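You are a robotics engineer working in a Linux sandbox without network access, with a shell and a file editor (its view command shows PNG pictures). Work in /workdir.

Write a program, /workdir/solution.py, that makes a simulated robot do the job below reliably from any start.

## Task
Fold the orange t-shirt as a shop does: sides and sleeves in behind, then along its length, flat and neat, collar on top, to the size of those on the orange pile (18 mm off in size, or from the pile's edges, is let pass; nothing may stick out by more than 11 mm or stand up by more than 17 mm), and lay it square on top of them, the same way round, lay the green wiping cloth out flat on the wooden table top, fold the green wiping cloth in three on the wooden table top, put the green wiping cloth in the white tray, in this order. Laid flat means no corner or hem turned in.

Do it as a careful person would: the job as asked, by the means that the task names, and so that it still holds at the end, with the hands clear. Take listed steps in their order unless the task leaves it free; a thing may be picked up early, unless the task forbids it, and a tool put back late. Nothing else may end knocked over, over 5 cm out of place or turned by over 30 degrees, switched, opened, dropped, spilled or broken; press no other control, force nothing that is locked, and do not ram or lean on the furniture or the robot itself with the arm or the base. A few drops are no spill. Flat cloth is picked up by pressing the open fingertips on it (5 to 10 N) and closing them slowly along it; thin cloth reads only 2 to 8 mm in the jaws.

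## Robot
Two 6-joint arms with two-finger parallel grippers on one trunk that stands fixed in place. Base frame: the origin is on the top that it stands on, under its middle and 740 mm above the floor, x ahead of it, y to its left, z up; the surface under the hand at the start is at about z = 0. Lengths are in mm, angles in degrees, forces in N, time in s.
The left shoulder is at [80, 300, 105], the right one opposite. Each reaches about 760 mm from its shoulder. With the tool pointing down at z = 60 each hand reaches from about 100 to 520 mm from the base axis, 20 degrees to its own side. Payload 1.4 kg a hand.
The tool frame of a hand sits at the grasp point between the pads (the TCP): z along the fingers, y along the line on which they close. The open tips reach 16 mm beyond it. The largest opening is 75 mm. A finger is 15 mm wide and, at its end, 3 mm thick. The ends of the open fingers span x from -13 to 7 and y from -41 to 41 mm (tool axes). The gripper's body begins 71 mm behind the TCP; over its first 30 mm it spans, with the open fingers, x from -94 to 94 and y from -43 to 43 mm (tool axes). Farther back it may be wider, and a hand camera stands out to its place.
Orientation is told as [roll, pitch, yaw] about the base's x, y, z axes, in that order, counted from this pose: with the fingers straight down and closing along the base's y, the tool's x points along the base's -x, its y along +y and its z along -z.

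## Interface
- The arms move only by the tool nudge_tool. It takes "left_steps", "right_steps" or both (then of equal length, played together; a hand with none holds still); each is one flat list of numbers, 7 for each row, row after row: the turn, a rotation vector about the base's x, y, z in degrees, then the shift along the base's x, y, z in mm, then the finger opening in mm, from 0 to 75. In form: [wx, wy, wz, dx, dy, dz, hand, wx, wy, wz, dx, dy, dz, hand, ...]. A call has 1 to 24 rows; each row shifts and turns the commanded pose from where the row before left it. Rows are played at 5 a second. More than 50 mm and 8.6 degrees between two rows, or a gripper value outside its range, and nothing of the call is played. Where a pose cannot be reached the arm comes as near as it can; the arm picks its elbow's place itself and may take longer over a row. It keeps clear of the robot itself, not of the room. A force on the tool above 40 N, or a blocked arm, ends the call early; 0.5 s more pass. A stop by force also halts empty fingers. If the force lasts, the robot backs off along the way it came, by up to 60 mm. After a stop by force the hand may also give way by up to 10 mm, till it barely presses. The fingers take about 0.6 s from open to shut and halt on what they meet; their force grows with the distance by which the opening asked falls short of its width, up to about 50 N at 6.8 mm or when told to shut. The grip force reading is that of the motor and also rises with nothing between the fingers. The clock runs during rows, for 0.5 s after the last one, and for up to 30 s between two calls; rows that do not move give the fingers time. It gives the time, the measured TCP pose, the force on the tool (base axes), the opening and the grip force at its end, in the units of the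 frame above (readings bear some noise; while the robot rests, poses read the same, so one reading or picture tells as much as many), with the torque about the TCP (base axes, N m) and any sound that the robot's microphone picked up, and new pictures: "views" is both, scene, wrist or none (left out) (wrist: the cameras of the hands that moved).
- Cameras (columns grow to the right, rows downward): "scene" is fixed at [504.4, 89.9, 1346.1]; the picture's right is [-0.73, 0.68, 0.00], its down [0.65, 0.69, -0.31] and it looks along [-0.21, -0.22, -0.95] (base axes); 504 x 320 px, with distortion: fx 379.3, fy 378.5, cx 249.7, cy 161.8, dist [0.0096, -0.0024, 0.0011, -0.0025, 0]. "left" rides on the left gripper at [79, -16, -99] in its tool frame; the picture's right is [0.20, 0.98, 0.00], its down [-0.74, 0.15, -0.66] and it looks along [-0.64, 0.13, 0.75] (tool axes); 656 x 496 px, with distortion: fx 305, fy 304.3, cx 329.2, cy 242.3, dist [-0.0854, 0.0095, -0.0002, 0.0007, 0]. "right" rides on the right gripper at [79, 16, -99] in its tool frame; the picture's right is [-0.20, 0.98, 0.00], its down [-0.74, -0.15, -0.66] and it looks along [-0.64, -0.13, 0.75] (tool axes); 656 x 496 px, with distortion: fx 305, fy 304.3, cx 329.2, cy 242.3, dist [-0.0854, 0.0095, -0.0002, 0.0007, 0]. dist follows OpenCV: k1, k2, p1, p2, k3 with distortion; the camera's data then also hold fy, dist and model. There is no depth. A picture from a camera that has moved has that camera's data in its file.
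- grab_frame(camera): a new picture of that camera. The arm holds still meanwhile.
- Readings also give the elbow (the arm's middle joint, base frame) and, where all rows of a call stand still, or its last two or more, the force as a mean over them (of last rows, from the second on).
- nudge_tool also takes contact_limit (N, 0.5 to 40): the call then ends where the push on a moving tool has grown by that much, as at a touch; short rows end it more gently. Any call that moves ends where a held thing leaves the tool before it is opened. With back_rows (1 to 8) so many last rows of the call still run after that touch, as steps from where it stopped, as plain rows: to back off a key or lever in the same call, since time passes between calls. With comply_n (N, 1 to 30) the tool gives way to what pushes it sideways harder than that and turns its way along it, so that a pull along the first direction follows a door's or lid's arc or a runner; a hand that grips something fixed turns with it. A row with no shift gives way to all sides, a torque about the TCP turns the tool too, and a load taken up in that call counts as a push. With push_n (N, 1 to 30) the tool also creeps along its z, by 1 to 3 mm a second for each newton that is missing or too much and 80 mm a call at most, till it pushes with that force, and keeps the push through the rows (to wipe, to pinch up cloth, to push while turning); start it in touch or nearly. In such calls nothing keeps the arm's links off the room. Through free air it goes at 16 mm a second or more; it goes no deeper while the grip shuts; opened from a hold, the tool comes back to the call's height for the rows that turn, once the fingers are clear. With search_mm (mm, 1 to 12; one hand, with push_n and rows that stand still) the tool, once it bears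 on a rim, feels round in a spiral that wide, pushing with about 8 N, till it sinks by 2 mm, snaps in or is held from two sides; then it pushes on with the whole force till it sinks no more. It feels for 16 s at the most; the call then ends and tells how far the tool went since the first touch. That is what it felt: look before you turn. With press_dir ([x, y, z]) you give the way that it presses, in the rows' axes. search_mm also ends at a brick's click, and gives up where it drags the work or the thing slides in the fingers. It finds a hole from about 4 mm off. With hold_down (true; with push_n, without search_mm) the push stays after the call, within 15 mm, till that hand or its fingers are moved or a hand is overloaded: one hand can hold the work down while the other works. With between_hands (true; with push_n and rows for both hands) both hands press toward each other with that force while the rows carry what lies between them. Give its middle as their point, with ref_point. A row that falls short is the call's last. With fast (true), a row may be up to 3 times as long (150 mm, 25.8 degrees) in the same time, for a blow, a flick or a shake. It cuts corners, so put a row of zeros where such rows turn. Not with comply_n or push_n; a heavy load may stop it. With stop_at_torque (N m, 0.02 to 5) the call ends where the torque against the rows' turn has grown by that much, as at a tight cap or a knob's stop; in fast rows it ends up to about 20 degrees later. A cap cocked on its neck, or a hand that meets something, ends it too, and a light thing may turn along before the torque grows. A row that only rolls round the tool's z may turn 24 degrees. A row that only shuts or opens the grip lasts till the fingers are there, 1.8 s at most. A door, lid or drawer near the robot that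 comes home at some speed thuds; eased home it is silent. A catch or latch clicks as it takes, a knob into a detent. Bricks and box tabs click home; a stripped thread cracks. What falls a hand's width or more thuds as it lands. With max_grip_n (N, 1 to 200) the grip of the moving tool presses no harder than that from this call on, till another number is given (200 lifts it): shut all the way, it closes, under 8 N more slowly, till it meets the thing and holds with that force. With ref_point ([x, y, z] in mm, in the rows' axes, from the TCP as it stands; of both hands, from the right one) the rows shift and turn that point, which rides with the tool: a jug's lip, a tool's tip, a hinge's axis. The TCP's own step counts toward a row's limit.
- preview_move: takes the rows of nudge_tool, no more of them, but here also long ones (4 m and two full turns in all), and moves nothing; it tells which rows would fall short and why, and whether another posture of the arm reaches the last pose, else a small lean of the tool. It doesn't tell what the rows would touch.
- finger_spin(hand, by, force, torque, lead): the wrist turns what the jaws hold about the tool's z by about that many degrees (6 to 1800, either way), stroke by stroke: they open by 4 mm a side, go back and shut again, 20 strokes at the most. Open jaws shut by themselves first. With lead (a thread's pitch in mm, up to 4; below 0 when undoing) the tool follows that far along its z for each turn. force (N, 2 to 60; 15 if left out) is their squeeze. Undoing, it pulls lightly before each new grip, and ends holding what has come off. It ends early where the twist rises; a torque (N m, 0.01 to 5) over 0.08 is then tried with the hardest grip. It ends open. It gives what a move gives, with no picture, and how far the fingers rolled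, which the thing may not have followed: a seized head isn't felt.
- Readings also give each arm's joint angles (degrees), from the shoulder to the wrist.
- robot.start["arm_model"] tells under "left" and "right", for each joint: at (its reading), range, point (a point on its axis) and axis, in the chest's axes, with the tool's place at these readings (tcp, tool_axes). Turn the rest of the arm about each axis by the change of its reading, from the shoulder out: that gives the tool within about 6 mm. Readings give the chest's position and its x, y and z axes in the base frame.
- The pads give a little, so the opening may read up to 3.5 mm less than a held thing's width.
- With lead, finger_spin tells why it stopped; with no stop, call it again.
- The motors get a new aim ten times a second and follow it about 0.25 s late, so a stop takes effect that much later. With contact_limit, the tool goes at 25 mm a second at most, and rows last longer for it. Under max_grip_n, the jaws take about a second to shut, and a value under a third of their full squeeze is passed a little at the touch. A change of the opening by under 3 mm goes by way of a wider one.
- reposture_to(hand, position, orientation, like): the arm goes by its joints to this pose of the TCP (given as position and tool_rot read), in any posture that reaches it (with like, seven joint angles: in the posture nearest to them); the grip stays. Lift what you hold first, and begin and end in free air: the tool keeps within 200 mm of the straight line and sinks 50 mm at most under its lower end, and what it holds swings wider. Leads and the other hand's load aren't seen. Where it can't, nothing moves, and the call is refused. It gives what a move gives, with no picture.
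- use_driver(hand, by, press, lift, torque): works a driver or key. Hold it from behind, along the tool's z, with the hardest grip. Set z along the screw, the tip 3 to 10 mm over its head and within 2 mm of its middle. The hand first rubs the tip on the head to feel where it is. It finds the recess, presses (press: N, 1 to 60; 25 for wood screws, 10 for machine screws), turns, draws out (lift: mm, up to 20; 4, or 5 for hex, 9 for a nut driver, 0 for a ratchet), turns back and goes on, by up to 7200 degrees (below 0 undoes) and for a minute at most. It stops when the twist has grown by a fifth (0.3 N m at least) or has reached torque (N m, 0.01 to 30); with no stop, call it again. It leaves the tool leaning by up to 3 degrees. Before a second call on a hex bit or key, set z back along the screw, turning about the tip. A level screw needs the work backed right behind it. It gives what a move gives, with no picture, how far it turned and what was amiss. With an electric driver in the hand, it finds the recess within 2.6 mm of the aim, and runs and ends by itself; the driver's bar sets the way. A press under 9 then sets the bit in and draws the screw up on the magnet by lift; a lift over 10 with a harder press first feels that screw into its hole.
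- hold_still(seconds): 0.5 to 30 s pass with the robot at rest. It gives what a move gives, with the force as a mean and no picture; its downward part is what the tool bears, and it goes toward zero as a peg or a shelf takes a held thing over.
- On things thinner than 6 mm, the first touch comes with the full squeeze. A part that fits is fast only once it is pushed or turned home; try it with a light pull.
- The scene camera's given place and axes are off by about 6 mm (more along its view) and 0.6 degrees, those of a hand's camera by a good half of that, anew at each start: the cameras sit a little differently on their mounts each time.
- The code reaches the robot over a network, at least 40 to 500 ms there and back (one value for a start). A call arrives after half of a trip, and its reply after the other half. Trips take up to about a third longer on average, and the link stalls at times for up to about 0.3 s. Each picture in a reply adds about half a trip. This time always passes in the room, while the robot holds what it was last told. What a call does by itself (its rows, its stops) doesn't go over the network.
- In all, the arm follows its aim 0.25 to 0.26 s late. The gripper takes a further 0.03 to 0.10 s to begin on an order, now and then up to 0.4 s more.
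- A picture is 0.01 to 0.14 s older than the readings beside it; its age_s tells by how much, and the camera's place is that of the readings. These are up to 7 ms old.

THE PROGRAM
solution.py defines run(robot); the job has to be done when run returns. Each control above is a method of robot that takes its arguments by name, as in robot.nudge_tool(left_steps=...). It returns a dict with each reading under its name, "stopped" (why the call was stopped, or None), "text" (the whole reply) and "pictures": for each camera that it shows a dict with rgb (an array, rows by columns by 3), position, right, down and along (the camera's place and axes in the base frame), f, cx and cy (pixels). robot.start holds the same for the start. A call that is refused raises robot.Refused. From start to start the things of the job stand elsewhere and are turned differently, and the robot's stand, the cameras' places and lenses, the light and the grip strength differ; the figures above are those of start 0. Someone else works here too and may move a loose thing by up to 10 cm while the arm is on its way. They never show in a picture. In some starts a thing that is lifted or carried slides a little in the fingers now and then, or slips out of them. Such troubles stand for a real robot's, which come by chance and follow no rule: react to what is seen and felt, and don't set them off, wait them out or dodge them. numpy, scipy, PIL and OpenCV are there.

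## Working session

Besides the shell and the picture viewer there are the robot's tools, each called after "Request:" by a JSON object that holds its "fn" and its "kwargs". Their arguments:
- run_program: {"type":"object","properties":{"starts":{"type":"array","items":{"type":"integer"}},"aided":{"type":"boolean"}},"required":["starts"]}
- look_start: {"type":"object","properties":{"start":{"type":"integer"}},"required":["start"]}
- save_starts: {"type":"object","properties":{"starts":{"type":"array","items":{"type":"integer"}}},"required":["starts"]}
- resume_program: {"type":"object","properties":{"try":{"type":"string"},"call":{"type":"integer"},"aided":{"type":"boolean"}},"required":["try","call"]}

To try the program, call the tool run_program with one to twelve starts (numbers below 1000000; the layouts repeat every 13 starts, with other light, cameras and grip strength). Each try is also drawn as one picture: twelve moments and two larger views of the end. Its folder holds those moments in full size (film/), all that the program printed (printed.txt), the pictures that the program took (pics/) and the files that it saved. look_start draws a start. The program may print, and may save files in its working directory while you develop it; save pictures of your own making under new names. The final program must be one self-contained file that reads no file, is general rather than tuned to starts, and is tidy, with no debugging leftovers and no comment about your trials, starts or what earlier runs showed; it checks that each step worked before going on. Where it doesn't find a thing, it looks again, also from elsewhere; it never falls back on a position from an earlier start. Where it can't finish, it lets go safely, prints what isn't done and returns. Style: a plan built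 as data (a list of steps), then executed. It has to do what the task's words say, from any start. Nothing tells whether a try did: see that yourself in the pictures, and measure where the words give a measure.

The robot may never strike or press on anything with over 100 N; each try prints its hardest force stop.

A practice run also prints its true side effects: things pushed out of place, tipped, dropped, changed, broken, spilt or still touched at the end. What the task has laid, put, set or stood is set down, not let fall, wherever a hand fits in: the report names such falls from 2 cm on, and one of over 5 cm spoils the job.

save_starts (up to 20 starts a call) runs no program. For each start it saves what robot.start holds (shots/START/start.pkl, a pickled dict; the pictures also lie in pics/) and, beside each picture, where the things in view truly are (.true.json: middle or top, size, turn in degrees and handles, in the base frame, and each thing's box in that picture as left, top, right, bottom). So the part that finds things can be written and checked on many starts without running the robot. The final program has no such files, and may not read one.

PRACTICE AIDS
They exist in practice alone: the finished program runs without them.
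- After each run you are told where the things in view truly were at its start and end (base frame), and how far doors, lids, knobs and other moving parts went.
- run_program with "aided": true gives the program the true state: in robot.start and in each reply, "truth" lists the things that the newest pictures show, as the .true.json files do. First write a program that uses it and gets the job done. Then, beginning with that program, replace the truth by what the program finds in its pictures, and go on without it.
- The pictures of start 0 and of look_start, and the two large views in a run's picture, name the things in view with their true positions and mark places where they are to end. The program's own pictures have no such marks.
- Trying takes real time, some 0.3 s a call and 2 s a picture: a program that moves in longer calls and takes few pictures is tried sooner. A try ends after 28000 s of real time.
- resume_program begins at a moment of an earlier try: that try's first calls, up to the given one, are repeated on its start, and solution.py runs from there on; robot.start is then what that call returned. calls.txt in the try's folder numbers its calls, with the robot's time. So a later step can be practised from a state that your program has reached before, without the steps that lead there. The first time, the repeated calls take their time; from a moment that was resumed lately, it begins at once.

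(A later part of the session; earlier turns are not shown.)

```bash
cd /workdir; cat src/e_hand.py
```

```text
# ---------------------------------------------------------------- handling

HOVER = 42.0
HELD = 0.6
HANDED = {"left": 1, "right": -1}
FREE_TABLE = np.array([380.0, -230.0])
G = {}  #dev


class Setback(Exception):
    """A step did not work out; it may be tried again."""


def check(condition, otherwise):
    if not condition:
        raise Setback(otherwise)


def ease(t):
    return (1 - math.cos(math.pi * t)) / 2


def seek(rig, finder, what, parking=PARKED):
    """What `finder` makes of the first view in which it finds the thing."""
    for picture in rig.views(parking):
        found = finder(picture)
        if found is not None:
            return found
        log("not found", what)  #dev
    raise Setback(what + " is not in sight")


def edge_near(points, xy, normal):
    """The point next to xy on the edge that faces `normal`; None if the points show no edge there."""
    frame = Frame(xy, normal)
    local = frame.local(points)
    near = local[(np.abs(local[:, 1]) < 14) & (np.abs(local[:, 0]) < 30), 0]
    return frame.place(np.median(near), 0) if len(near) >= 5 else None


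class Touch(NamedTuple):
    """How to pinch a kind of cloth.

    The outer finger starts `outside` the edge. The hand rolls, by up to `scoop` degrees, so that the inner finger is `thickness`
    above the outer one. It presses down with `force`, and inward with `lead` against the outer finger's friction. A good hold
    reads `least` or more; after a poor one, the hand bites `deeper`.
    """

    outside: float
    thickness: float
    scoop: float
    force: float = 6.0
    lead: float = 0.0
    least: float = HELD
    deeper: float = 4.0


class Grip:
    """A pinch: the inner finger rests `bite` inside an edge point, and the outer one comes to it against `normal`."""

    def __init__(self, edge, normal, bite, heading, touch):
        self.edge, self.normal, self.bite, self.heading, self.touch = np.array(edge), normal, bite, heading, touch
        self.view, self.within, self.least_lean = np.zeros(2), 260.0, 0
        self.pose, self.shift, self.tilt = None, None, None

    @property
    def span(self):
        return min(self.bite + self.touch.outside, 74)

    @property
    def jaws(self):
        """Where the jaws meet, on the map."""
        return self.edge - self.bite * along(self.normal)

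    def deepen(self):
        self.bite = min(self.bite + self.touch.deeper, 66)

    def axes(self, lean, roll):
        """The hand's axes, rolled so that the inner finger rises."""
        return tool_axes(self.heading, lean, -np.sign(along(self.heading + 90) @ along(self.normal)) * roll)

    def posed(self, rig, side, share=0.0, height=0.0):
        """The pose with the fingers shut by a share of their span, and the lower one at a height above the table."""
        opening, (lean, least) = self.span * (1 - share), self.tilt
        roll = np.clip(math.degrees(math.asin(np.clip(self.touch.thickness / max(opening, 1), -1, 1))), -self.touch.scoop, self.touch.scoop)
        tool = self.axes(lean, max(roll, least) if least else roll)
        xy = self.jaws - self.shift + opening / 2 * np.linalg.norm(tool[:2, 1]) * along(self.normal)
        return Pose(at_height(xy, rig.contact(side, xy) + height + abs(tool[2, 1]) * opening / 2), tool, opening)

    def locate(self, sighting, patch):
        """The edge point as a close look shows it, if it does."""
        return edge_near(sighting.cast(patch.level)[0], self.edge, self.normal)


class SideGrip(Grip):
    """A grip on the edge of an oblong that lies on that hand's side; the hand is turned by `skew` from the oblong's heading."""

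    def __init__(self, patch, frame, u, side, bite, touch, skew=0.0):
        sign = HANDED[side]
        self.outward = frame.heading + 90 * sign
        super().__init__(frame.place(u, sign * side_of(patch, frame, u, sign)), self.outward + skew, bite, frame.heading + skew, touch)

    def locate(self, sighting, patch):
        return edge_near(sighting.cast(patch.level)[0], self.edge, self.outward)


class CornerGrip(SideGrip):
    """A side grip that lies `back` from the oblong's near end, which is at u; the hand looks at it from nearer that end."""

    def __init__(self, patch, frame, u, side, back, bite, touch, skew=0.0):
        super().__init__(patch, frame, u + max(back, 45), side, bite, touch, skew)
        self.ahead, self.back = frame.axes[0], back
        self.edge = self.edge - max(45 - back, 0) * self.ahead
        self.view, self.within = -max(back - 25, 0) * self.ahead, 160.0

    def locate(self, sighting, patch):
        points = sighting.cast(patch.level)[0]
        edge = edge_near(points, self.edge + 12 * self.ahead, self.outward)
        if edge is None:
            return None
        end = edge_near(points, edge - 24 * along(self.outward) - (self.back + 12) * self.ahead, heading_of(-self.ahead))
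        return edge + (-3 if end is None else (end - edge) @ self.ahead + self.back) * self.ahead


class MiddleGrip(Grip):
    """A grip with both fingers on the cloth."""

    def locate(self, sighting, patch):
        return self.edge


class TipGrip(Grip):
    """A grip on a tip that points toward `pointing`: the inner finger rests as near it as leaves `margin` of cloth all round."""

    def __init__(self, patch, xy, pointing, normal, heading, touch, margin):
        super().__init__(xy, normal, 0.0, heading, touch)
        self.tip, self.pointing, self.margin = xy, pointing, margin
        self.edge = self.place_on(patch)

    def deepen(self):
        self.tip, self.margin = self.tip - 7 * along(self.pointing), self.margin + 5

    def place_on(self, patch):
        near = patch.points[np.linalg.norm(patch.points - self.tip + 20 * along(self.pointing), axis=1) < G["radius"]]
        if len(near) < 30:
            return None
        depth = -patch.distance(near)
        if G["side"]:
            depth = np.minimum(depth + G["side"], self.margin - patch.distance(near + self.margin * along(self.normal)))
        near = near[depth >= min(self.margin, depth.max() - 1)]
        reach = near @ along(self.pointing) - 0.3 * np.abs((near - self.tip) @ along(self.pointing + 90))
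        spot, steps = near[reach > reach.max() - 1.5].mean(axis=0), np.arange(12.0, 61)
        self.bite = steps[np.argmax((patch.distance(spot + np.outer(steps, along(self.normal))) > 0) | (steps == 60))]
        return spot + self.bite * along(self.normal)

    def locate(self, sighting, patch):
        seen = sighting.close_up(patch, self.tip)
        return seen and self.place_on(seen)


def sight(rig, side, colour):
    hand = rig.read(side)
    return Sighting(rig.look(side), colour, hand, *rig.offsets.at(side, hand.tip), 0.6 * rig.contact(side, hand.tip), rig.droop(hand))


def learn(rig, side, sighting):
    """Keeps what a sighting tells of the map, unless it fits badly or is so far off that the thing must have moved."""
    expected, doubt = rig.offsets.at(side, sighting.pivot)
    log("reg", side, sighting.pivot, "pred", expected, round(doubt), sighting.error, round(sighting.fit, 2))  #dev
    if sighting.fit > 0.6 and np.linalg.norm(sighting.shift - expected) < 3 * doubt:
        rig.offsets.add(side, sighting.pivot[:2] + sighting.shift, sighting.shift)


def carry(rig, paths, **options):
    """Moves hands that hold cloth, and makes sure that they still do."""
    stop = rig.move(paths, **options)
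    show(rig, "carry", paths)  #dev
    there = all(np.linalg.norm(rig.read(side).tip - path[-1].tip) < 30 for side, path in paths.items())
    check(stop is None or there and "blocked" in stop, stop)
    check(all(rig.read(side).opening > HELD for side in paths), "the cloth slipped from the fingers")


def settle(rig, goals, ahead, level=False):
    """Corrects the hands for what their readings lag behind the goals, along the direction `ahead` and, with `level`, in height."""
    ways = np.array([at_height(along(ahead), 0), UP * level])
    for _ in range(2):
        lag = {side: np.clip(ways @ (rig.read(side).tip - goal.tip), -15, 15) for side, goal in goals.items()}
        if np.abs(list(lag.values())).max() > 2.5:
            rig.move({side: [rig.aim[side].shifted(-lag[side] @ ways)] for side in goals}, speed=80)
            show(rig, "settled", goals)  #dev


def pinching_tilt(rig, side, grip):
    """The least lean and roll with which a hand reaches a grip, and their margin. For thin cloth it does not roll."""
    arm, xy = rig.arms[side], rig.offsets.to_arm(side, grip.jaws)
    rolls = range(0, 46, 5) if grip.touch.scoop >= 10 else [0]
    best, most = None, -math.inf
    for lean, roll in sorted(((lean, roll) for lean in range(grip.least_lean, 52, 3) for roll in rolls), key=lambda tilt: math.hypot(*tilt)):
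        tool, shut = (grip.axes(lean, angle) for angle in (roll, max(roll, grip.touch.scoop)))
        room = min(min(margin, 119 - abs(q[5])) for q, margin in (arm.solve(at_height(xy, HOVER + 8), tool), arm.solve(at_height(xy, 5), shut)))
        if room > most:
            room = min(room, rig.headroom(side, Pose(at_height(xy, 0), shut)) - 3)
        if room > most:
            best, most = (lean, roll), room
        if most > 5:
            break
    return best, most


def pinch(rig, patch, grips, sure=True):
    """Takes hold of a cloth with one hand or both; a hand that catches too little tries again: deeper, harder and rolled otherwise."""
    for thicker in (-1.5, 3, -1.5, None):
        close_on(rig, patch, grips, sure)
        grips = {side: grip for side, grip in grips.items() if rig.read(side).opening < (grip.touch.least if thicker else HELD)}
        if not grips:
            return
        log("MISS", list(grips))  #dev
        let_go(rig, {side: grip.normal for side, grip in grips.items()}, 22, 8)
        for grip in grips.values():
            grip.deepen()
            grip.touch = grip.touch._replace(thickness=grip.touch.thickness + (thicker or 0), force=grip.touch.force + 1)
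    raise Setback("the fingers shut on nothing")


def home_in(rig, patch, grips, sure):
    """Brings each hand over its grip's place, and corrects that by a look from close by."""
    for side, grip in grips.items():
        grip.shift, grip.tilt = rig.offsets.at(side, grip.jaws)[0], pinching_tilt(rig, side, grip)[0]
    stop = rig.travel({side: grip.posed(rig, side, 0, HOVER).shifted(at_height(grip.view, 0)) for side, grip in grips.items()}, 36)
    show(rig, "above", grips)  #dev
    check(stop is None, stop)
    for side, grip in grips.items():
        sighting = sight(rig, side, patch.colour)
        align(patch, [sighting], grip.within)
        if sure:
            learn(rig, side, sighting)
        edge = grip.locate(sighting, patch)
        log("edge", side, type(grip).__name__, grip.edge, edge, "bite", grip.bite, "head", round(grip.heading), "tilt", grip.tilt, "normal", round(grip.normal), "fit", round(sighting.fit, 2), sighting.error)  #dev
        check(edge is not None or sighting.fit > 0.6, "the cloth is not where it was seen")
        grip.edge, grip.shift = grip.edge if edge is None else edge, sighting.shift


def come_down(rig, grips, share):
    """Lowers the hands till they nearly touch. Gives how far each one's reading lags sideways behind its aim."""
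    rig.move({side: [grip.posed(rig, side, share, 28), grip.posed(rig, side, share, 14)] for side, grip in grips.items()})
    return {side: np.clip(rig.read(side).tip - rig.aim[side].tip, -12, 12) * [1, 1, 0] for side in grips}


def close_on(rig, patch, grips, sure):
    """Presses and shuts the fingers at each grip's place, and leaves that pose in the grip. After a stop it goes on more gently."""
    def pressed(side, share, effort):
        grip = grips[side]
        lead = -grip.touch.lead * min(4 * share, 1) * along(grip.normal)
        return rig.pressing(side, grip.posed(rig, side, share).shifted(-lag[side]), effort * grip.touch.force, lead)

    def shutting(side, effort):
        done = np.clip(1 - rig.read(side).opening / grips[side].span, 0, 1)
        return [pressed(side, share, effort) for share in np.linspace(done, 1, math.ceil(grips[side].span * (1 - done) / 5 + 1e-6) + 1)[1:]]

    home_in(rig, patch, grips, sure)
    lag = come_down(rig, grips, 0)
    rig.move({side: [pressed(side, 0, effort) for effort in (0, 0.15, 0.45, 0.8)] for side in grips})
    show(rig, "press", grips); [wrist(rig, s, "press") for s in grips if SEE]  #dev
    for effort in (1.0, 0.8, 0.6, 0.4, 0.2):
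        stop = rig.move({side: shutting(side, effort) for side in grips}, speed=400)
        show(rig, "shut", grips); [wrist(rig, s, "shut") for s in grips if SEE]  #dev
        if stop is None:
            break
    for side, grip in grips.items():
        if stop is None:
            rig.touched(side)
        grip.pose = grip.posed(rig, side, 1)
    rig.move({side: [grip.pose.shifted(8 * UP)] for side, grip in grips.items()})
    show(rig, "held", grips)  #dev


def brush_out(rig, side, patch, grip):
    """A pinch in reverse: the inner finger holds the cloth down while the outer one, opening, pushes over what is turned in."""
    def pressed(share, effort=1.0):
        return rig.pressing(side, grip.posed(rig, side, share).shifted(-lag), effort * grip.touch.force)

    home_in(rig, patch, {side: grip}, False)
    lag = come_down(rig, {side: grip}, 1)[side]
    away = grip.posed(rig, side, 0, 8).shifted(at_height(12 * along(grip.normal), 0))
    stop = rig.move({side: [pressed(1, effort) for effort in (0, 0.15, 0.45, 0.8)]})
    show(rig, "press", [side]); [wrist(rig, side, "press") for s in [0] if SEE]  #dev
    stop = stop or rig.move({side: [pressed(share) for share in np.linspace(1, 0, 11)]})
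    show(rig, "spread", [side]); [wrist(rig, side, "spread") for s in [0] if SEE]  #dev
    stop = stop or rig.move({side: [pressed(0, 0), away, away.shifted(55 * UP)]})
    show(rig, "brushed", [side]); [wrist(rig, side, "brushed") for s in [0] if SEE]  #dev
    check(stop is None, stop)


def let_go(rig, ways, opening=22.0, slide=30.0):
    """Opens each hand, its lower finger staying put, and draws it away: first level toward the heading given, then up."""
    def path(side):
        start, way = rig.aim[side], at_height(along(ways[side]), 0)
        rise = abs(start.tool[2, 1]) * opening / 2
        return [start.shifted(way + rise * UP, opening), start.shifted(slide * way + (rise + 2) * UP, opening),
                start.shifted((slide + 6) * way + 55 * UP, opening)]

    if rig.move({side: path(side) for side in ways}, grip_speed=60, speed=120):
        rig.move({side: path(side) for side in ways}, grip_speed=60, speed=120)
    show(rig, "free", ways)  #dev


def put_down(rig):
    """Lowers whatever the hands hold to the free part of the table, lets go, and raises the hands."""
    def bring(sides, shift, z):
        return rig.move({side: [rig.tilted(side, rig.aim[side].tip[:2] + shift, z, rig.aim[side].tool)] for side in sides})

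    shut = [side for side in SIDES if rig.aim[side].opening < 5]
    holding = [side for side in shut if rig.read(side).opening > HELD]
    if holding:
        middle = np.mean([rig.aim[side].tip for side in shut], axis=0)
        if middle[1] > -60 or middle[2] > 150:
            bring(shut, 0, 340)
            bring(shut, FREE_TABLE - middle[:2], 340)
        for _ in range(3):
            if bring(shut, 0, 20) is None:
                break
            bring(shut, FREE_TABLE - np.mean([rig.aim[side].tip[:2] for side in shut], axis=0), 120)
        let_go(rig, {side: 90 * HANDED[side] for side in holding})
    low = [side for side in SIDES if rig.aim[side].tip[2] < 120]
    if low:
        rig.move({side: [rig.tilted(side, rig.aim[side].tip[:2], 125, rig.aim[side].tool, 22)] for side in low})


def slide(rig, side, stations, speed):
    """Presses shut fingertips on a cloth and draws it over the table, through stations of a map point and a heading."""
    spots = [(rig.offsets.to_arm(side, xy), heading) for xy, heading in stations]
    poses = [rig.tilted(side, xy, rig.contact(side, xy), tool_axes(heading), 0) for xy, heading in spots]
    stop = rig.travel({side: poses[0].shifted(55 * UP)})
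    stop = stop or rig.move({side: [poses[0]] + [rig.pressing(side, pose, 5.0) for pose in poses] + [poses[-1].shifted(55 * UP)]}, speed=speed)
    show(rig, "slid", [side])  #dev
    check(stop is None, stop)


def held_tool(side, heading, spin=0.0, tilt=0.0):
    """A hand on a side edge, turned about the upright by `spin` and leaning outward by `tilt`."""
    return turn(at_height(along(heading), 0), -HANDED[side] * tilt) @ tool_axes(heading + spin)


def pitched(tool, heading, degrees):
    """The axes with the fingertips swung toward a heading."""
    return turn(at_height(along(heading + 90), 0), -degrees) @ tool


class Berth:
    """Where a folded cloth is to lie: on a block at the height `top`, `aside` from its middle. The grippers keep above `rim`."""

    def __init__(self, block, top, rim, aside):
        self.block, self.top, self.rim, self.aside, self.shifts = block, top, rim, aside, {}

    def pose(self, rig, side, u, v, z, tool):
        """A pose whose place and axes are given in the block's frame."""
        xy, tool = self.block.frame.place(u + self.aside[0], v + self.aside[1]), turn(UP, self.block.frame.heading) @ tool
        shift = rig.offsets.at(side, xy)[0] + self.shifts.get(side, 0)
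        return rig.tilted(side, xy - shift, self.top + z + rig.contact(side, xy), tool, 0)

    def survey(self, rig, u, vs):
        """Each of the hands in `vs` looks at a corner of the block from just above it."""
        high, low = ({side: self.pose(rig, side, u, v, z, tool_axes(0)).shifted(0, 60) for side, v in vs.items()}
                     for z in (90, self.rim - self.top + 18))
        stop = rig.travel(high) or rig.move({side: [pose] for side, pose in low.items()})
        show(rig, "survey")  #dev
        check(stop is None, stop)
        sightings = {side: sight(rig, side, self.block.colour) for side in vs}
        rig.move({side: [pose] for side, pose in high.items()}, speed=400)
        shifts = {}
        for side, sighting in sightings.items():
            align(self.block, [sighting], 160, np.full(3, 1e-3))
            if sighting.fit > 0.5:
                shifts[side] = sighting.shift - rig.offsets.at(side, sighting.pivot)[0]
            log("block", side, self.block.pose, "gp", rig.offsets.at(side, sighting.pivot)[0], sighting.error, round(sighting.fit, 2), [(t["centre"], t["yaw"]) for t in rig.reply.get("truth", []) if t["name"].startswith(("folded", "white"))])  #dev
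        check(shifts, "the place for the cloth is not where it was seen")
        mean = np.mean(list(shifts.values()), axis=0)
        self.shifts = {side: (shifts.get(side, mean) + mean) / 2 for side in SIDES}


def hand_over(rig, grips, frame, length, berth, drag, drop, tools, tension=6.0):
    """Lifts a folded cloth by its near end till it hangs, sets its far end on the berth and draws it out from there.

    `tools` are the axes that the hands take on the way, in the cloth's frame.
    """
    local = {side: frame.local(grip.jaws) + [0, tension * HANDED[side]] for side, grip in grips.items()}
    hang = length / 2 - np.mean([at[0] for at in local.values()])
    log("jaws", local, "hang", round(hang))  #dev

    def lifted(side, share, z):
        start = grips[side].pose
        xy = start.tip[:2] + [0.6 * hang * share ** 2, tension * HANDED[side]] @ frame.axes
        return rig.tilted(side, xy, z, start.toward(Pose(start.tip, turn(UP, frame.heading) @ tools[side], 0), share).tool, 0)

    def laid(side, ahead, z):
        return berth.pose(rig, side, local[side][0] + ahead, local[side][1], z, tools[side])

    def reached(pose):
        return rig.arms["right"].solve(pose.tip, pose.tool)[1] > 4

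    carry(rig, {side: [lifted(side, share, 15 + share * hang) for share in (0.12, 0.3, 0.5, 0.75, 1)]
                + [lifted(side, 1, berth.rim + hang + 25)] for side in grips}, speed=170)
    snap(rig, "hang"); [wrist(rig, s, "hang") for s in grips if SEE]  #dev
    rig.obstacles[berth.block] = berth.rim
    while drag > -20 and not reached(laid("right", hang + drag, hang + 10)):
        drag -= 4
    log("drag", drag)  #dev
    carry(rig, {side: [laid(side, hang + drag - 8, hang + berth.rim - berth.top + 20), laid(side, hang + drag, hang + 10)]
                for side in grips}, speed=170)
    snap(rig, "over", z=berth.top) if SEE else None  #dev
    path = [*np.linspace((hang + min(drag - 18, -4), hang - 14), (40, drop + 20), 7), (14, drop + 5), (0, drop)]
    carry(rig, {side: [laid(side, ahead, z) for ahead, z in path] for side in grips}, speed=130)
    settle(rig, {side: laid(side, 0, drop) for side in grips}, berth.block.frame.heading)
    snap(rig, "laid", z=berth.top); [wrist(rig, s, "laid") for s in grips if SEE]  #dev


def pat(rig, side, poses, force):
    """Presses the fingertips straight down at each of the poses in turn. Tells why it stopped early, else None."""
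    path = []
    for pose in poses:
        above = pose.shifted(75 * UP)
        path += [above, above, pose.shifted(22 * UP)] + [rig.pressing(side, pose, force * share) for share in (0, 0.4, 1, 1, 0.3)]
        path += [pose.shifted(12 * UP), above, above]
    stop = rig.travel({side: path[0]}) or rig.move({side: path[1:]}, speed=350)
    show(rig, "patted", [side])  #dev
    return stop
```

```bash
cd /workdir; cat src/f_shirt.py
```

```text
# --------------------------------------------------------------- the shirt

PILE_OUTLINE = ((122, 88), (100, 96), (50, 103), (-10, 107), (-75, 108), (-102, 98), (-120, 84))
PILE_TOP, PACKET_THICKNESS = 41.0, 24.0
STRIP_Z, PACKET_Z = 7.0, 10.0
HALF_WIDTH = 97.0
CUFF = Touch(outside=12, thickness=3, scoop=10)
SHOULDER = Touch(outside=10, thickness=6, scoop=15, force=5)
PACKET = Touch(outside=12, thickness=13, scoop=25, lead=2, least=4.7, deeper=8)


class Job:
    """What is known so far about the things on the table."""

    def __init__(self):
        self.pile = Block("orange", PILE_OUTLINE, 6.0, 33.0)
        self.shirt_at = self.axis = self.green_at = self.mat = self.tray = None
        self.stacked, self.smoothings, self.lays = False, 0, []


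def find_shirt(rig, job, level):
    """The shirt's patch on the table map; the pile is found along with it."""
    pile = job.pile

    def shirt_in(picture):
        eye = picture.position
        above = eye[:2] + (TABLE.points().reshape(-1, 2) - eye[:2]) * (eye[2] - pile.level) / (eye[2] - level)
        clear = pile.pose is None or pile.distance(above, eye, pile.pose).reshape(TABLE.shape) > 5
        found = picture.patches("orange", level, 100000 if job.shirt_at is None else 30000, clear)
        near = [patch for patch in found if job.shirt_at is None or np.linalg.norm(patch.centre - job.shirt_at) < 200]
        return near[0] if near else None

    def pile_in(picture):
        inside = picture.mapped(picture.score["orange"] > 0, pile.level) & (shirt.field > 12)
        before = pile.pose
        if pile.search(inside, picture.mapped(picture.wood, pile.level) & ~inside, np.arange(-42, 43, 3)) < 0.25:
            pile.pose = before
            return None
        align(pile, [Sighting(picture, "orange")])
        return pile

    shirt = seek(rig, shirt_in, "the shirt")
    job.shirt_at = shirt.centre
    rig.obstacles[seek(rig, pile_in, "the pile")] = PILE_TOP
    return shirt


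def find_axis(rig, job, sign):
    """The shirt, and its axis: from its symmetry while it is spread, later from its folded left edge if that has moved."""
    shirt = find_shirt(rig, job, CLOTH_Z)
    axis, misfit = shirt_frame(shirt) if sign > 0 else (job.axis, 0)
    if sign < 0:
        top = axis.local(shirt.outline)[:, 0].min()
        offset, slope = fit_line([(u, side_of(shirt, axis, top + u, 1) - HALF_WIDTH - 4) for u in np.linspace(70, 440, 12)])
        if max(abs(top), abs(offset), abs(offset + 480 * slope)) > 22:
            axis = Frame(axis.place(top, offset), axis.heading + math.degrees(slope))
    if job.axis is None or misfit < 3.5 and (sign < 0 or cuff_of(shirt, axis, sign)):
        job.axis = axis
    return shirt, job.axis


def side_is_in(rig, job, sign):
    shirt, axis = find_axis(rig, job, sign)
    log("side", sign, axis.origin, round(axis.heading, 1), profile(shirt, axis))  #dev
    return (axis.local(shirt.outline)[:, 1] * sign).max() < HALF_WIDTH + 26


def fold_edge(rig, line, sign):
    """Offset and slope of a side fold's edge from its line, outward; None if the arm hides too much of it."""
    picture = rig.look("scene")
    local = line.local(picture.on_level(picture.edge_pixels("orange")[0], STRIP_Z)) * [1, sign]
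    local = local[(local[:, 0] > 60) & (local[:, 0] < 470) & (np.abs(local[:, 1] - 8) < 38)]
    if len(local) < 18 or np.ptp(local[:, 0]) < 160:
        return None
    offset, slope = fit_line(local)
    return offset + 2, slope


def fold_side(rig, job, sign, drop):
    """Takes a sleeve by its cuff, or else what sticks out most, and lays it over in a low arc, which draws the side along."""
    (shirt, axis), side, short = find_axis(rig, job, sign), "right", 18.0
    cuff, normal = cuff_of(shirt, axis, sign), axis.heading + 90 * sign
    edge = np.mean(cuff, axis=0) if cuff else shirt.outermost(normal)
    if cuff:
        normal = heading_of(cuff[1] - cuff[0]) + 90 * sign
    grip = Grip(edge, normal, 28, wrap(normal + 90, 180), CUFF)
    pinch(rig, shirt, {side: grip})

    line = Frame(axis.place(0, sign * HALF_WIDTH), axis.heading)
    u, v = line.local(grip.jaws)
    start, z = grip.pose.tip[:2], grip.pose.tip[2]
    end, inward = rig.offsets.to_arm(side, line.place(u, -sign * max(sign * v - short, 20))), -sign * line.axes[1]
    heading = wrap(2 * line.heading - grip.heading)

    def pose(xy, height, share=1.0):
        tool = tool_axes(grip.heading + wrap(heading - grip.heading) * share, 0, sign * 25 * min(1, 1.5 * share))
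        return rig.tilted(side, xy, z + height, tool, 0)

    carry(rig, {side: [pose(start + (end - start) * ease(t), 10 + (drop - 3) * t + 0.38 * abs(v) * math.sin(math.pi * t), ease(t))
                       for t in np.linspace(0.1, 1, 10)]})
    for gain in (0.8, 1.0):
        edge = fold_edge(rig, line, sign)
        log("fold edge", edge)  #dev
        if edge is None:
            end = end + inward * short * (gain < 1)
            break
        offset, slope = edge
        end = end + inward * np.clip(2 * gain * (offset + slope * u), -4, 45) - line.axes[0] * np.clip(1.6 * slope * abs(v), -20, 20)
        carry(rig, {side: [pose(end, drop + 7 * (gain < 1))]}, speed=80)
    rig.move({side: [pose(end, drop)]}, speed=80)
    let_go(rig, {side: heading - 90 * sign}, 20, 55)


def find_strip(rig, job):
    """The shirt with both sides in, its length and its width. The job's axis then runs from its collar to its hem."""
    strip = find_shirt(rig, job, STRIP_Z)
    frame, length, width = box_frame(strip, job.axis.heading)
    check(length > 420 and width < 2 * HALF_WIDTH + 45, "the shirt does not lie in a strip")
    job.axis = Frame(frame.place(-length / 2, 0), frame.heading)
    return strip, length, width


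def strip_reach(rig, axis, length, width):
    """How near a strip's shoulder lies to the right arm, and how far its hem from the left one."""
    return (np.linalg.norm(axis.place(42, -width / 2 + 10) - rig.arms["right"].base[:2]),
            np.linalg.norm(axis.place(length - 45, width / 2 - 10) - rig.arms["left"].base[:2]))


def strip_in_reach(rig, job):
    strip, length, width = find_strip(rig, job)
    near, far = strip_reach(rig, job.axis, length, width)
    log("strip", job.axis.origin, round(job.axis.heading, 1), round(length), round(width), "near", round(near), "far", round(far), profile(strip, job.axis))  #dev
    return near > 187 and far < 690


def swing_strip(rig, job):
    """Slides the hem end of the strip to the left, as far as the pile lets it, till both hands reach both of its ends."""
    _, length, width = find_strip(rig, job)
    pivot, pile = job.axis.place(0.15 * length, 0), job.pile
    for heading in np.arange(0, 24.0):
        goal = Frame(pivot - 0.15 * length * along(heading), heading)
        while strip_reach(rig, goal, length, width)[0] < 208:
            goal = Frame(goal.place(3, 0), heading)
        edge = np.array([goal.place(u, width / 2) for u in np.linspace(0, length, 12)])
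        if pile.distance(edge, at_height(pile.pose, 1000), pile.pose).min() < 45 or strip_reach(rig, goal, length, width)[1] < 645:
            break
    start, end = (frame.place(0.75 * length, width / 2 - 25) for frame in (job.axis, goal))
    heading, way = rig.arms["right"].outward((start + end) / 2), end - start + 11 * unit(end - start)
    slide(rig, "right", [(start + way * t, heading + (goal.heading - job.axis.heading) * t) for t in np.linspace(0, 1, 6)], 120)
    job.shirt_at = goal.place(length / 2, 0)


def hem_ahead(rig, side, frame, u, v):
    """How far beyond u a hand's camera sees the hem, by that hand's own readings; 0 if it does not see it."""
    sighting = sight(rig, side, "orange")
    local = (frame.local(sighting.cast(STRIP_Z)[0] - sighting.shift) - [u, v]) * [1, HANDED[side]]
    near = local[(local[:, 0] > -38) & (local[:, 0] < 170) & (local[:, 1] > -80) & (local[:, 1] < 8), 0]
    return float(np.median(near)) if len(near) >= 25 else 0.0


def fold_length(rig, job, spin=75.0, bite=20, beyond=2.0, back=30, wider=(-2.0, 2.0), release=(30, 30)):
    """Both hands take the shoulders and lay them on the hem.

    If the hem seems farther off to the left hand than to the right one, the outstretched left arm hangs lower than it reads.
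    """
    strip, length, _ = find_strip(rig, job)
    frame = job.axis
    grips = {side: CornerGrip(strip, frame, 0, side, back, bite, SHOULDER._replace(lead=2.0 * (side == "left"))) for side in SIDES}
    for grip in grips.values():
        grip.view, grip.within = np.zeros(2), 260.0
    pinch(rig, strip, grips)
    local = {side: frame.local(grip.jaws) for side, grip in grips.items()}
    middle = (side_of(strip, frame, length - 40, 1) - side_of(strip, frame, length - 40, -1)) / 2
    log("jaws", local, middle)  #dev
    hems = {side: rig.offsets.to_arm(side, frame.place(length, middle / 2 + local[side][1] + HANDED[side] * more)) for side, more in zip(SIDES, wider)}

    raised = 0.0

    def pose(side, t, lower=0.0):
        start, end = grips[side].pose.tip, hems[side] + (beyond - local[side][0]) * frame.axes[0]
        xy = start[:2] + (end - start[:2]) * ease(t)
        z = rig.contact(side, xy) + 10 + 15 * t if side == "right" else 1.5 * rig.contact(side, xy) + 6 + 7 * t + raised
        z += 80 * max(math.sin(math.pi * t), 0) ** 0.7 - lower
        lean = 30 * min(1, 4 * t) * (1 if side == "right" else min(1, 2.5 * (1 - t) * (not lower)))
        tool = held_tool(side, frame.heading, HANDED[side] * spin * min(1, 2 * t), lean)
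        return rig.tilted(side, xy, z, tool, 0)

    carry(rig, {side: [pose(side, t) for t in np.linspace(0, 0.74, 11)[1:]] + [pose(side, 0.83, 22)] * 2 for side in SIDES}, speed=190)
    for limit in (24, 18):
        gaps = {side: hem_ahead(rig, side, frame, *frame.local(hems[side])) for side in SIDES}
        log("hem", gaps)  #dev
        sunk = max(gaps["left"] - gaps["right"] - 20, 0)
        raised += min(0.45 * sunk, 40)
        for side, gap in gaps.items():
            hems[side] += np.clip(0.9 * (gap - sunk * (side == "left")), -limit, limit) * frame.axes[0]
        if max(map(abs, gaps.values())) < limit:
            break
        carry(rig, {side: [pose(side, 0.83, 22)] * 2 for side in SIDES}, speed=120)
    carry(rig, {side: [pose(side, 0.95, 4), pose(side, 1)] for side in SIDES}, speed=120)
    settle(rig, {side: pose(side, 1) for side in SIDES}, frame.heading)
    let_go(rig, {"left": frame.heading, "right": frame.heading - 45}, *release)
    [wrist(rig, s, "landed") for s in SIDES]  #dev
    job.shirt_at = frame.place(0.75 * length, 0)


def find_packet(rig, job):
    """The shirt folded in half, its middle with the heading from fold to collar, its length and its width."""
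    packet = find_shirt(rig, job, PACKET_Z).hull()
    frame, length, width = box_frame(packet, job.axis.heading)
    log("packet", frame.origin, round(frame.heading, 1), round(length), round(width), round(packet.area / length / width, 2))  #dev
    check(abs(length - job.pile.length) < 45 and abs(width - job.pile.width) < 40, "the shirt is not folded to the pile's size")
    return packet, frame, length, width


def is_halved(rig, job):
    return bool(find_packet(rig, job))


def is_turned(rig, job):
    return abs(wrap(find_packet(rig, job)[1].heading - 190)) < 28


def turn_round(rig, job, inside=28, final=384.0):
    """Presses on the packet's fold and tows it through a half circle, so that its collar end comes to face the robot."""
    (_, frame, length, _), radius = find_packet(rig, job), 170.0
    first = 180 + wrap(frame.heading - 90) + 90
    axle, goal = frame.place(inside + radius - length / 2, 0), np.array([378.0, min(-205.0, job.pile.pose[1] - 340)])
    course = heading_of(goal - axle) % 360
    if first > 240 or np.linalg.norm(goal - axle) < 60:
        course = first
    stations = [(axle, a) for a in np.linspace(first, course, 3)]
    stations += [(axle + (goal - axle) * t, course) for t in np.linspace(0.2, 1, 5)]
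    stations += [(goal, a) for a in np.linspace(course, final, 14)[1:]]
    try:
        slide(rig, "right", [(centre + radius * along(a), a - 268) for centre, a in stations], 200)
    finally:
        hand = rig.read("right")
        job.axis = Frame(hand.tip[:2], heading_of(hand.tool[:, 1]) - 10)
        job.shirt_at = job.axis.place(90, 0)


def flatten_pile(rig, job, berth, force):
    """The left hand pats down the corners of the shirt on the pile, or the nearest spots that it reaches."""
    def spot(u, v):
        while np.linalg.norm(berth.pose(rig, "left", u, v, 8, tool_axes(0)).tip[:2] - rig.arms["left"].base[:2]) > 618 and u > 0:
            u -= 4
        return berth.pose(rig, "left", u, v, 8, tool_axes(0)).shifted(0, 20)

    rig.obstacles[job.pile] = PILE_TOP + 20
    for corners in ([(105, 77), (105, -71)], [(-71, -75), (-71, 83)]):
        if pat(rig, "left", [spot(u, v) for u, v in corners], force):
            rig.move({"left": [rig.aim["left"].shifted(60 * UP)]})
        snap(rig, "patted")  #dev
    rig.obstacles[job.pile] = PILE_TOP + 40


def stack(rig, job, skews=(20, -45), backs=(40, 32), depth=34, drag=26, drop=14, tension=6, release=(30, 25), pats=8, touch=PACKET):
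    """Both hands lift the packet by its shoulders and hem, and draw it out on the pile."""
    packet, frame, length, width = find_packet(rig, job)
    frame = Frame(frame.origin, frame.heading + 180)
    berth = Berth(job.pile, PILE_TOP, PILE_TOP + PACKET_THICKNESS / 2, (-20, -4))
    berth.survey(rig, -81, {"left": 100, "right": -75})
    depths = depth + np.clip(width - 210, 0, 12) * np.array([0.35, 0.7])
    grips = {side: CornerGrip(packet, frame, -length / 2, side, back, min(depth / math.cos(math.radians(skew)), 62), touch, skew)
             for side, skew, back, depth in zip(SIDES, skews, backs, depths)}
    pinch(rig, packet, grips, False)
    tools = {side: turn(UP, -frame.heading) @ grip.pose.tool for side, grip in grips.items()}
    hand_over(rig, grips, frame, length, berth, drag, drop, tools, tension)
    let_go(rig, {side: grip.normal - frame.heading + job.pile.frame.heading for side, grip in grips.items()}, *release)
    job.stacked, rig.obstacles[job.pile] = True, PILE_TOP + 40
    rig.park({"right": -40})
    snap(rig, "stacked")  #dev
    flatten_pile(rig, job, berth, pats)
    inspect_pile(rig, job)  #dev


def is_stacked(rig, job):
    """Whether the shirt was laid on the pile, and nothing orange lies beside that."""
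    if not job.stacked:
        return False
    pile = Block("orange", PILE_OUTLINE, 6.0, PILE_TOP + 0.7 * PACKET_THICKNESS)

    def spread(picture):
        found = [patch for patch in picture.patches("orange", pile.level, 3000) if np.linalg.norm(patch.centre - job.pile.pose[:2]) < 600]
        return max((pile.distance(patch.outline, picture.position, job.pile.pose).max() for patch in found), default=None)

    beyond = seek(rig, spread, "the pile")
    log("beyond the pile", round(beyond))  #dev
    return beyond < 40
```

```bash
cd /workdir; cat src/c_rig.py; sed -n 1,40p src/a_kin.py
```

```text
# ------------------------------------------------------------------ motion

HULL = np.array([(x, y, z) for x in (-94, -44, 6) for y in (-48, 0, 48) for z in (-71, -101)]
                + [(x, y, z) for x in (60, 96) for y in (-36, 0, 36) for z in (-82, -120)], float)
WALL_Y = 425.0


class Pose:
    def __init__(self, tip, tool, opening=None):
        self.tip, self.tool, self.opening = np.array(tip, float), np.array(tool, float), opening

    @property
    def tcp(self):
        return self.tip - self.tool @ TIP

    @property
    def hull(self):
        """Points on the gripper's body and camera."""
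        return self.tcp + HULL @ self.tool.T

    def shifted(self, by, opening=None):
        return Pose(self.tip + by, self.tool, self.opening if opening is None else opening)

    def toward(self, other, share):
        spin = Rotation.from_rotvec(turn_between(self.tool, other.tool) * share, degrees=True).as_matrix()
        return Pose(self.tip + (other.tip - self.tip) * share, spin @ self.tool,
                    self.opening + (other.opening - self.opening) * share)


class Offsets:
    """How far the scene camera's map lies from each hand's readings, learnt from the hand cameras.

    A Gaussian process: both hands share the scene camera's error, and each adds its own.
    """

    MIDDLE = np.array([400.0, -200.0])

    def __init__(self):
        self.samples = []

    def add(self, side, xy, shift):
        self.samples.append((side, np.array(xy), np.array(shift)))

    def covariance(self, side_a, a, side_b, b):
        linear = 0.018 ** 2 * ((a - self.MIDDLE) @ (b - self.MIDDLE))
        own = 5 ** 2 + linear + 3 ** 2 * math.exp(-np.sum((a - b) ** 2) / (2 * 150 ** 2))
        return 12 ** 2 + linear + (side_a == side_b) * own

    def at(self, side, xy):
        """The shift from reading to map there, and how unsure it is."""
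        if not self.samples:
            return np.zeros(2), 18.0
        xy = np.array(xy[:2], float)
        known = np.array([[self.covariance(*a[:2], *b[:2]) for b in self.samples] for a in self.samples])
        link = np.array([self.covariance(side, xy, *a[:2]) for a in self.samples])
        weights = np.linalg.solve(known + 9 * np.eye(len(link)), link)
        doubt = max(self.covariance(side, xy, side, xy) - weights @ link, 0)
        return weights @ np.array([a[2] for a in self.samples]), math.sqrt(doubt + 25)

    def to_arm(self, side, xy):
        return np.array(xy[:2]) - self.at(side, xy)[0]


PARKED = {"left": 0.0, "right": -85.0}
PARKED_AHEAD = {"left": 0.0, "right": 35.0}
PARKED_RIGHT = {"left": -70.0, "right": -85.0}
LOOKOUTS = (("left", (400, 200)), ("right", (420, -230)), ("right", (230, -540)))


class Rig:
    """Both arms: keeps the commanded poses and turns paths into rows."""

    def __init__(self, robot):
        self.robot, self.reply = robot, dict(robot.start)
        self.arms = {side: Arm(side, robot.start) for side in SIDES}
        self.aim = {side: self.read(side) for side in SIDES}
        self.adrift = set()
        self.offsets = Offsets()
        self.obstacles = {}
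        self.scene = None
        self.mounts, self.touches = {side: [] for side in SIDES}, {side: [] for side in SIDES}
        self.sag = {"left": (3.0, 10.0), "right": (2.0, 2.0)}
        for side in SIDES:
            self.calibrate(side, Picture(robot.start["pictures"][side])) if side in robot.start["pictures"] else None

    def read(self, side):
        tool = Rotation.from_euler("xyz", self.reply[side + "_tool_rot"], degrees=True).as_matrix() @ FINGERS_DOWN
        tip = np.array(self.reply[side + "_position"]) + tool @ TIP
        return Pose(tip, tool, float(np.clip(self.reply[side + "_grip_width"], 0, 75)))

    def feasible(self, side, pose):
        """The nearest pose that the arm reaches; by the wall, the wrist leans away from it."""
        for lean in range(0, 41, 4):
            near = Pose(*self.arms[side].nearest(pose.tip, turn([1, 0, 0], lean) @ pose.tool), pose.opening)
            if near.tip[1] < 250 or max(self.skeleton(side, near)[:, 1].max() + 30, near.hull[:, 1].max()) < WALL_Y:
                break
        return near

    def rows_along(self, paths, speed, grip_speed):
        """One pose a row for each hand; the hands pass their waypoints together."""
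        def between(starts, goals, shift, spin, opening):
            count = max(max(np.linalg.norm(goal.tcp - starts[side].tcp) / shift, abs(goal.opening - starts[side].opening) / opening,
                            np.linalg.norm(turn_between(starts[side].tool, goal.tool)) / spin, 1) for side, goal in goals.items())
            count = math.ceil(count - 1e-6)
            return [{side: starts[side].toward(goal, (n + 1) / count) for side, goal in goals.items()} for n in range(count)]

        last = {side: self.aim[side] for side in paths}
        rows = [last]
        for k in range(max(map(len, paths.values()))):
            goals = {side: path[min(k, len(path) - 1)] for side, path in paths.items()}
            goals = {side: Pose(goal.tip, goal.tool, last[side].opening if goal.opening is None else goal.opening)
                     for side, goal in goals.items()}
            for row in between(last, goals, min(speed / 5, 120), np.clip(speed / 25, 8, 20), grip_speed / 5):
                reached = {side: self.feasible(side, pose) for side, pose in row.items()}
                rows += between(rows[-1], reached, 145, 25, 80)
            last = goals
        return {side: [row[side] for row in rows[1:]] for side in paths}

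    def move(self, paths, speed=200.0, grip_speed=150.0, **options):
        """Plays the waypoints of one hand or both. Tells why it stopped early, else None."""
        rows, self.scene = self.rows_along(paths, speed, grip_speed), None
        count = len(next(iter(rows.values())))
        for first in range(0, count, 24):
            steps = {}
            for side in rows:
                poses = [self.aim[side]] + rows[side][first:first + 24]
                steps[side + "_steps"] = [[*turn_between(a.tool, b.tool), *(b.tcp - a.tcp), min(max(b.opening, 0), 75)]
                                          for a, b in zip(poses, poses[1:])]
                self.aim[side] = poses[-1]
            table = np.vstack(list(steps.values()))
            extra = dict(options)
            if np.linalg.norm(table[:, :3], axis=1).max() > 8.5 or np.linalg.norm(table[:, 3:6], axis=1).max() > 49.5:
                extra["fast"] = True
            self.reply = self.robot.nudge_tool(**{k: [float(v) for row in t for v in row] for k, t in steps.items()}, **extra)
            short = [line for line in self.reply["text"].splitlines() if "out of reach" in line]
            if self.reply["stopped"] or short:
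                for side in rows:
                    here = self.read(side)
                    self.aim[side] = Pose(here.tip, here.tool, self.aim[side].opening)
                self.adrift |= set(rows)
                return self.reply["stopped"] or short[0]
        return None

    def pose(self, side, xy, z, heading=None, opening=None, lean=0.0, roll=0.0):
        """A pose with the fingers as steep as the arm allows, but leaning by at least `lean`."""
        arm, tip = self.arms[side], at_height(xy, z)
        heading = arm.outward(tip) if heading is None else heading
        return Pose(tip, tool_axes(heading, arm.easy_lean(tip, heading, roll, lean), roll), opening)

    def headroom(self, side, pose):
        """How far the gripper's body and camera are above the table and the obstacles, which are blocks with their heights."""
        hull = pose.hull
        xy, floor = hull[:, :2] + self.offsets.at(side, pose.tip)[0], np.zeros(len(hull))
        for block, top in self.obstacles.items():
            gap = (np.abs(block.frame.local(xy)) - [block.length / 2, block.width / 2]).max(axis=1)
            floor = np.maximum(floor, top - 2.5 * np.maximum(gap - 6, 0))
        return (hull[:, 2] - floor).min()

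    def tilted(self, side, xy, z, tool, opening=None):
        """A pose with the given axes, tilted as far as its reach demands and raised as far as obstacles do."""
        tip = at_height(xy, z)
        for share in (0.7, 1.0):
            pose = Pose(tip, self.arms[side].eased(tip, tool), opening)
            tip = tip + share * max(18 - self.headroom(side, pose), 0) * UP
        return Pose(tip, pose.tool, opening)

    def stretch(self, side, xy):
        return (np.linalg.norm(np.asarray(xy)[:2] - self.arms[side].base[:2]) / 600) ** 3

    def contact(self, side, xy):
        """What the tip's height reads when it touches the table; the arm sags as it stretches."""
        return self.sag[side][0] + self.sag[side][1] * self.stretch(side, xy)

    def touched(self, side):
        """Learns an arm's sag from the height that it reads while it presses on the table."""
        tip, rows = self.read(side).tip, self.touches[side]
        if not rows:
            rows += [(1.3, 0, 1.3 * self.sag[side][0]), (0, 0.35, 0.35 * self.sag[side][1])]
        expected = self.contact(side, tip)
        rows.append((1, self.stretch(side, tip), np.clip(tip[2], expected - 12, expected + 10)))
        self.sag[side] = np.linalg.lstsq(np.array(rows)[:, :2], np.array(rows)[:, 2], rcond=None)[0]

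    def droop(self, pose):
        """How a leaning hand hangs in the play of its joints, unseen by the readings: a turn in the tool's axes."""
        pull = np.cross(pose.tool[:, 2], -UP)
        return pose.tool.T @ unit(pull) * 3.5 * math.tanh(np.linalg.norm(pull) / 0.25)

    def pressing(self, side, pose, newtons, sideways=(0, 0)):
        return Pose(*self.arms[side].pushing(pose.tip, pose.tool, at_height(sideways, -newtons)), pose.opening)

    def by_joints(self, side, start, goal, count):
        """Waypoints from one pose to another, straight in the joints, which keeps them within reach."""
        arm = self.arms[side]
        q0, q1 = arm.solve(start.tip, start.tool)[0], arm.solve(goal.tip, goal.tool)[0]
        return [Pose(*arm.frames(q0 + (q1 - q0) * (k + 1) / count)[2:], goal.opening) for k in range(count)]

    def travel(self, goals, descent=0.0):
        """Free moves from poses above the work to others; they end with a slow `descent`."""
        count, highs = 1, {side: self.feasible(side, goal.shifted(descent * UP)) if descent else goal for side, goal in goals.items()}
        for side, high in highs.items():
            arm, start = self.arms[side], self.aim[side]
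            swing = np.abs(arm.solve(high.tip, high.tool)[0] - arm.solve(start.tip, start.tool)[0]).max()
            count = max(count, math.ceil(np.linalg.norm(high.tip - start.tip) / 80), math.ceil(swing / 16))
        paths = {side: self.by_joints(side, self.aim[side], high, count) for side, high in highs.items()}
        if descent:
            paths = {side: path + self.by_joints(side, path[-1], goals[side], 2) for side, path in paths.items()}
        return self.move(paths, speed=600, grip_speed=400)

    def park(self, headings=PARKED):
        """Draws the arms back from the table's middle, out of the scene camera's way."""
        goals = {side: self.pose(side, self.arms[side].base[:2] + 200 * along(heading), 200) for side, heading in headings.items()}
        goals = {side: goal for side, goal in goals.items() if np.linalg.norm(goal.tip - self.aim[side].tip) > 1}
        if goals:
            self.travel(goals)
        for side in self.adrift & set(goals):
            goal = goals[side]
            joints = np.insert(self.arms[side].solve(goal.tip, goal.tool)[0], 2, 0.0)
            angles = Rotation.from_matrix(goal.tool @ FINGERS_DOWN).as_euler("xyz", degrees=True)
            self.reply = self.robot.reposture_to(hand=side, position=goal.tcp.tolist(), orientation=angles.tolist(),
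                                                 like=joints.tolist())
            self.aim[side] = Pose(goal.tip, goal.tool, self.aim[side].opening)
            self.adrift.discard(side)

    def skeleton(self, side, pose):
        """Points along an arm's middle line, and across its gripper's body and camera."""
        arm = self.arms[side]
        joints, axes, _, _ = arm.frames(arm.solve(pose.tip, pose.tool)[0])
        motor = joints[4] - 45 * axes[4] * arm.mirror[1, 1]
        chain = [*joints[1:5], motor, joints[4], pose.tip - 70 * pose.tool[:, 2]]
        chain += [pose.tcp + pose.tool @ corner for corner in ((55, 0, -100), (-22, 0, -95))]
        return np.vstack([np.linspace(a, b, 6) for a, b in zip(chain, chain[1:])])

    def can_take(self, poses):
        """Whether both hands reach these poses, with room between the arms."""
        reached = all(np.linalg.norm(self.feasible(side, pose).tip - pose.tip) < 2 for side, pose in poses.items())
        return reached and spatial.distance.cdist(*(self.skeleton(side, pose) for side, pose in poses.items())).min() > 135

    def calibrate(self, side, picture):
        """Corrects a hand camera's place by what its pictures so far show of the open fingers."""
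        hand, errors = self.read(side), self.mounts[side]
        error = picture.mount_error(hand) if hand.opening > 20 and len(errors) < 9 else None
        if error is not None:
            errors.append(error)
        if errors:
            picture.position = picture.position + hand.tool @ np.median(errors, axis=0)

    def look(self, name):
        """A camera's picture; that of the scene is kept till an arm moves."""
        if name == "scene" and self.scene:
            return self.scene
        picture = Picture(self.robot.grab_frame(camera=name)["pictures"][name])
        if name in SIDES:
            self.calibrate(name, picture)
            picture.hide_gripper(self.read(name))
        else:
            self.scene = picture
            for side in SIDES:
                picture.hide_arm(self.skeleton(side, self.read(side)))
            report(self, picture)  #dev
        return picture

    def views(self, parking):
        """Pictures of the table: from the scene camera with the arms here and there, then from the hands held high."""
        for headings in [parking] + [other for other in (PARKED, PARKED_AHEAD, PARKED_RIGHT) if other is not parking]:
            self.park(headings)
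            yield self.look("scene")
        for side, xy in LOOKOUTS:
            self.park()
            self.travel({side: self.pose(side, xy, 300, lean=30)})
            yield self.look(side)
import copy
import math
from functools import partial
from typing import Callable, NamedTuple

import cv2
import numpy as np
from scipy import ndimage, optimize, spatial
from scipy.spatial.transform import Rotation

SIDES = ("left", "right")
UP = np.array([0.0, 0.0, 1.0])


# ---------------------------------------------------------------- geometry

def unit(v):
    v = np.asarray(v, float)
    return v / max(np.linalg.norm(v), 1e-9)


def heading_of(v):
    return math.degrees(math.atan2(v[1], v[0]))


def along(heading):
    return np.array([math.cos(math.radians(heading)), math.sin(math.radians(heading))])


def wrap(angle, period=360.0):
    return (angle + period / 2) % period - period / 2


def at_height(xy, z):
    return np.array([xy[0], xy[1], z], float)


def turn(axis, degrees):
    return Rotation.from_rotvec(unit(axis) * math.radians(degrees)).as_matrix()
```

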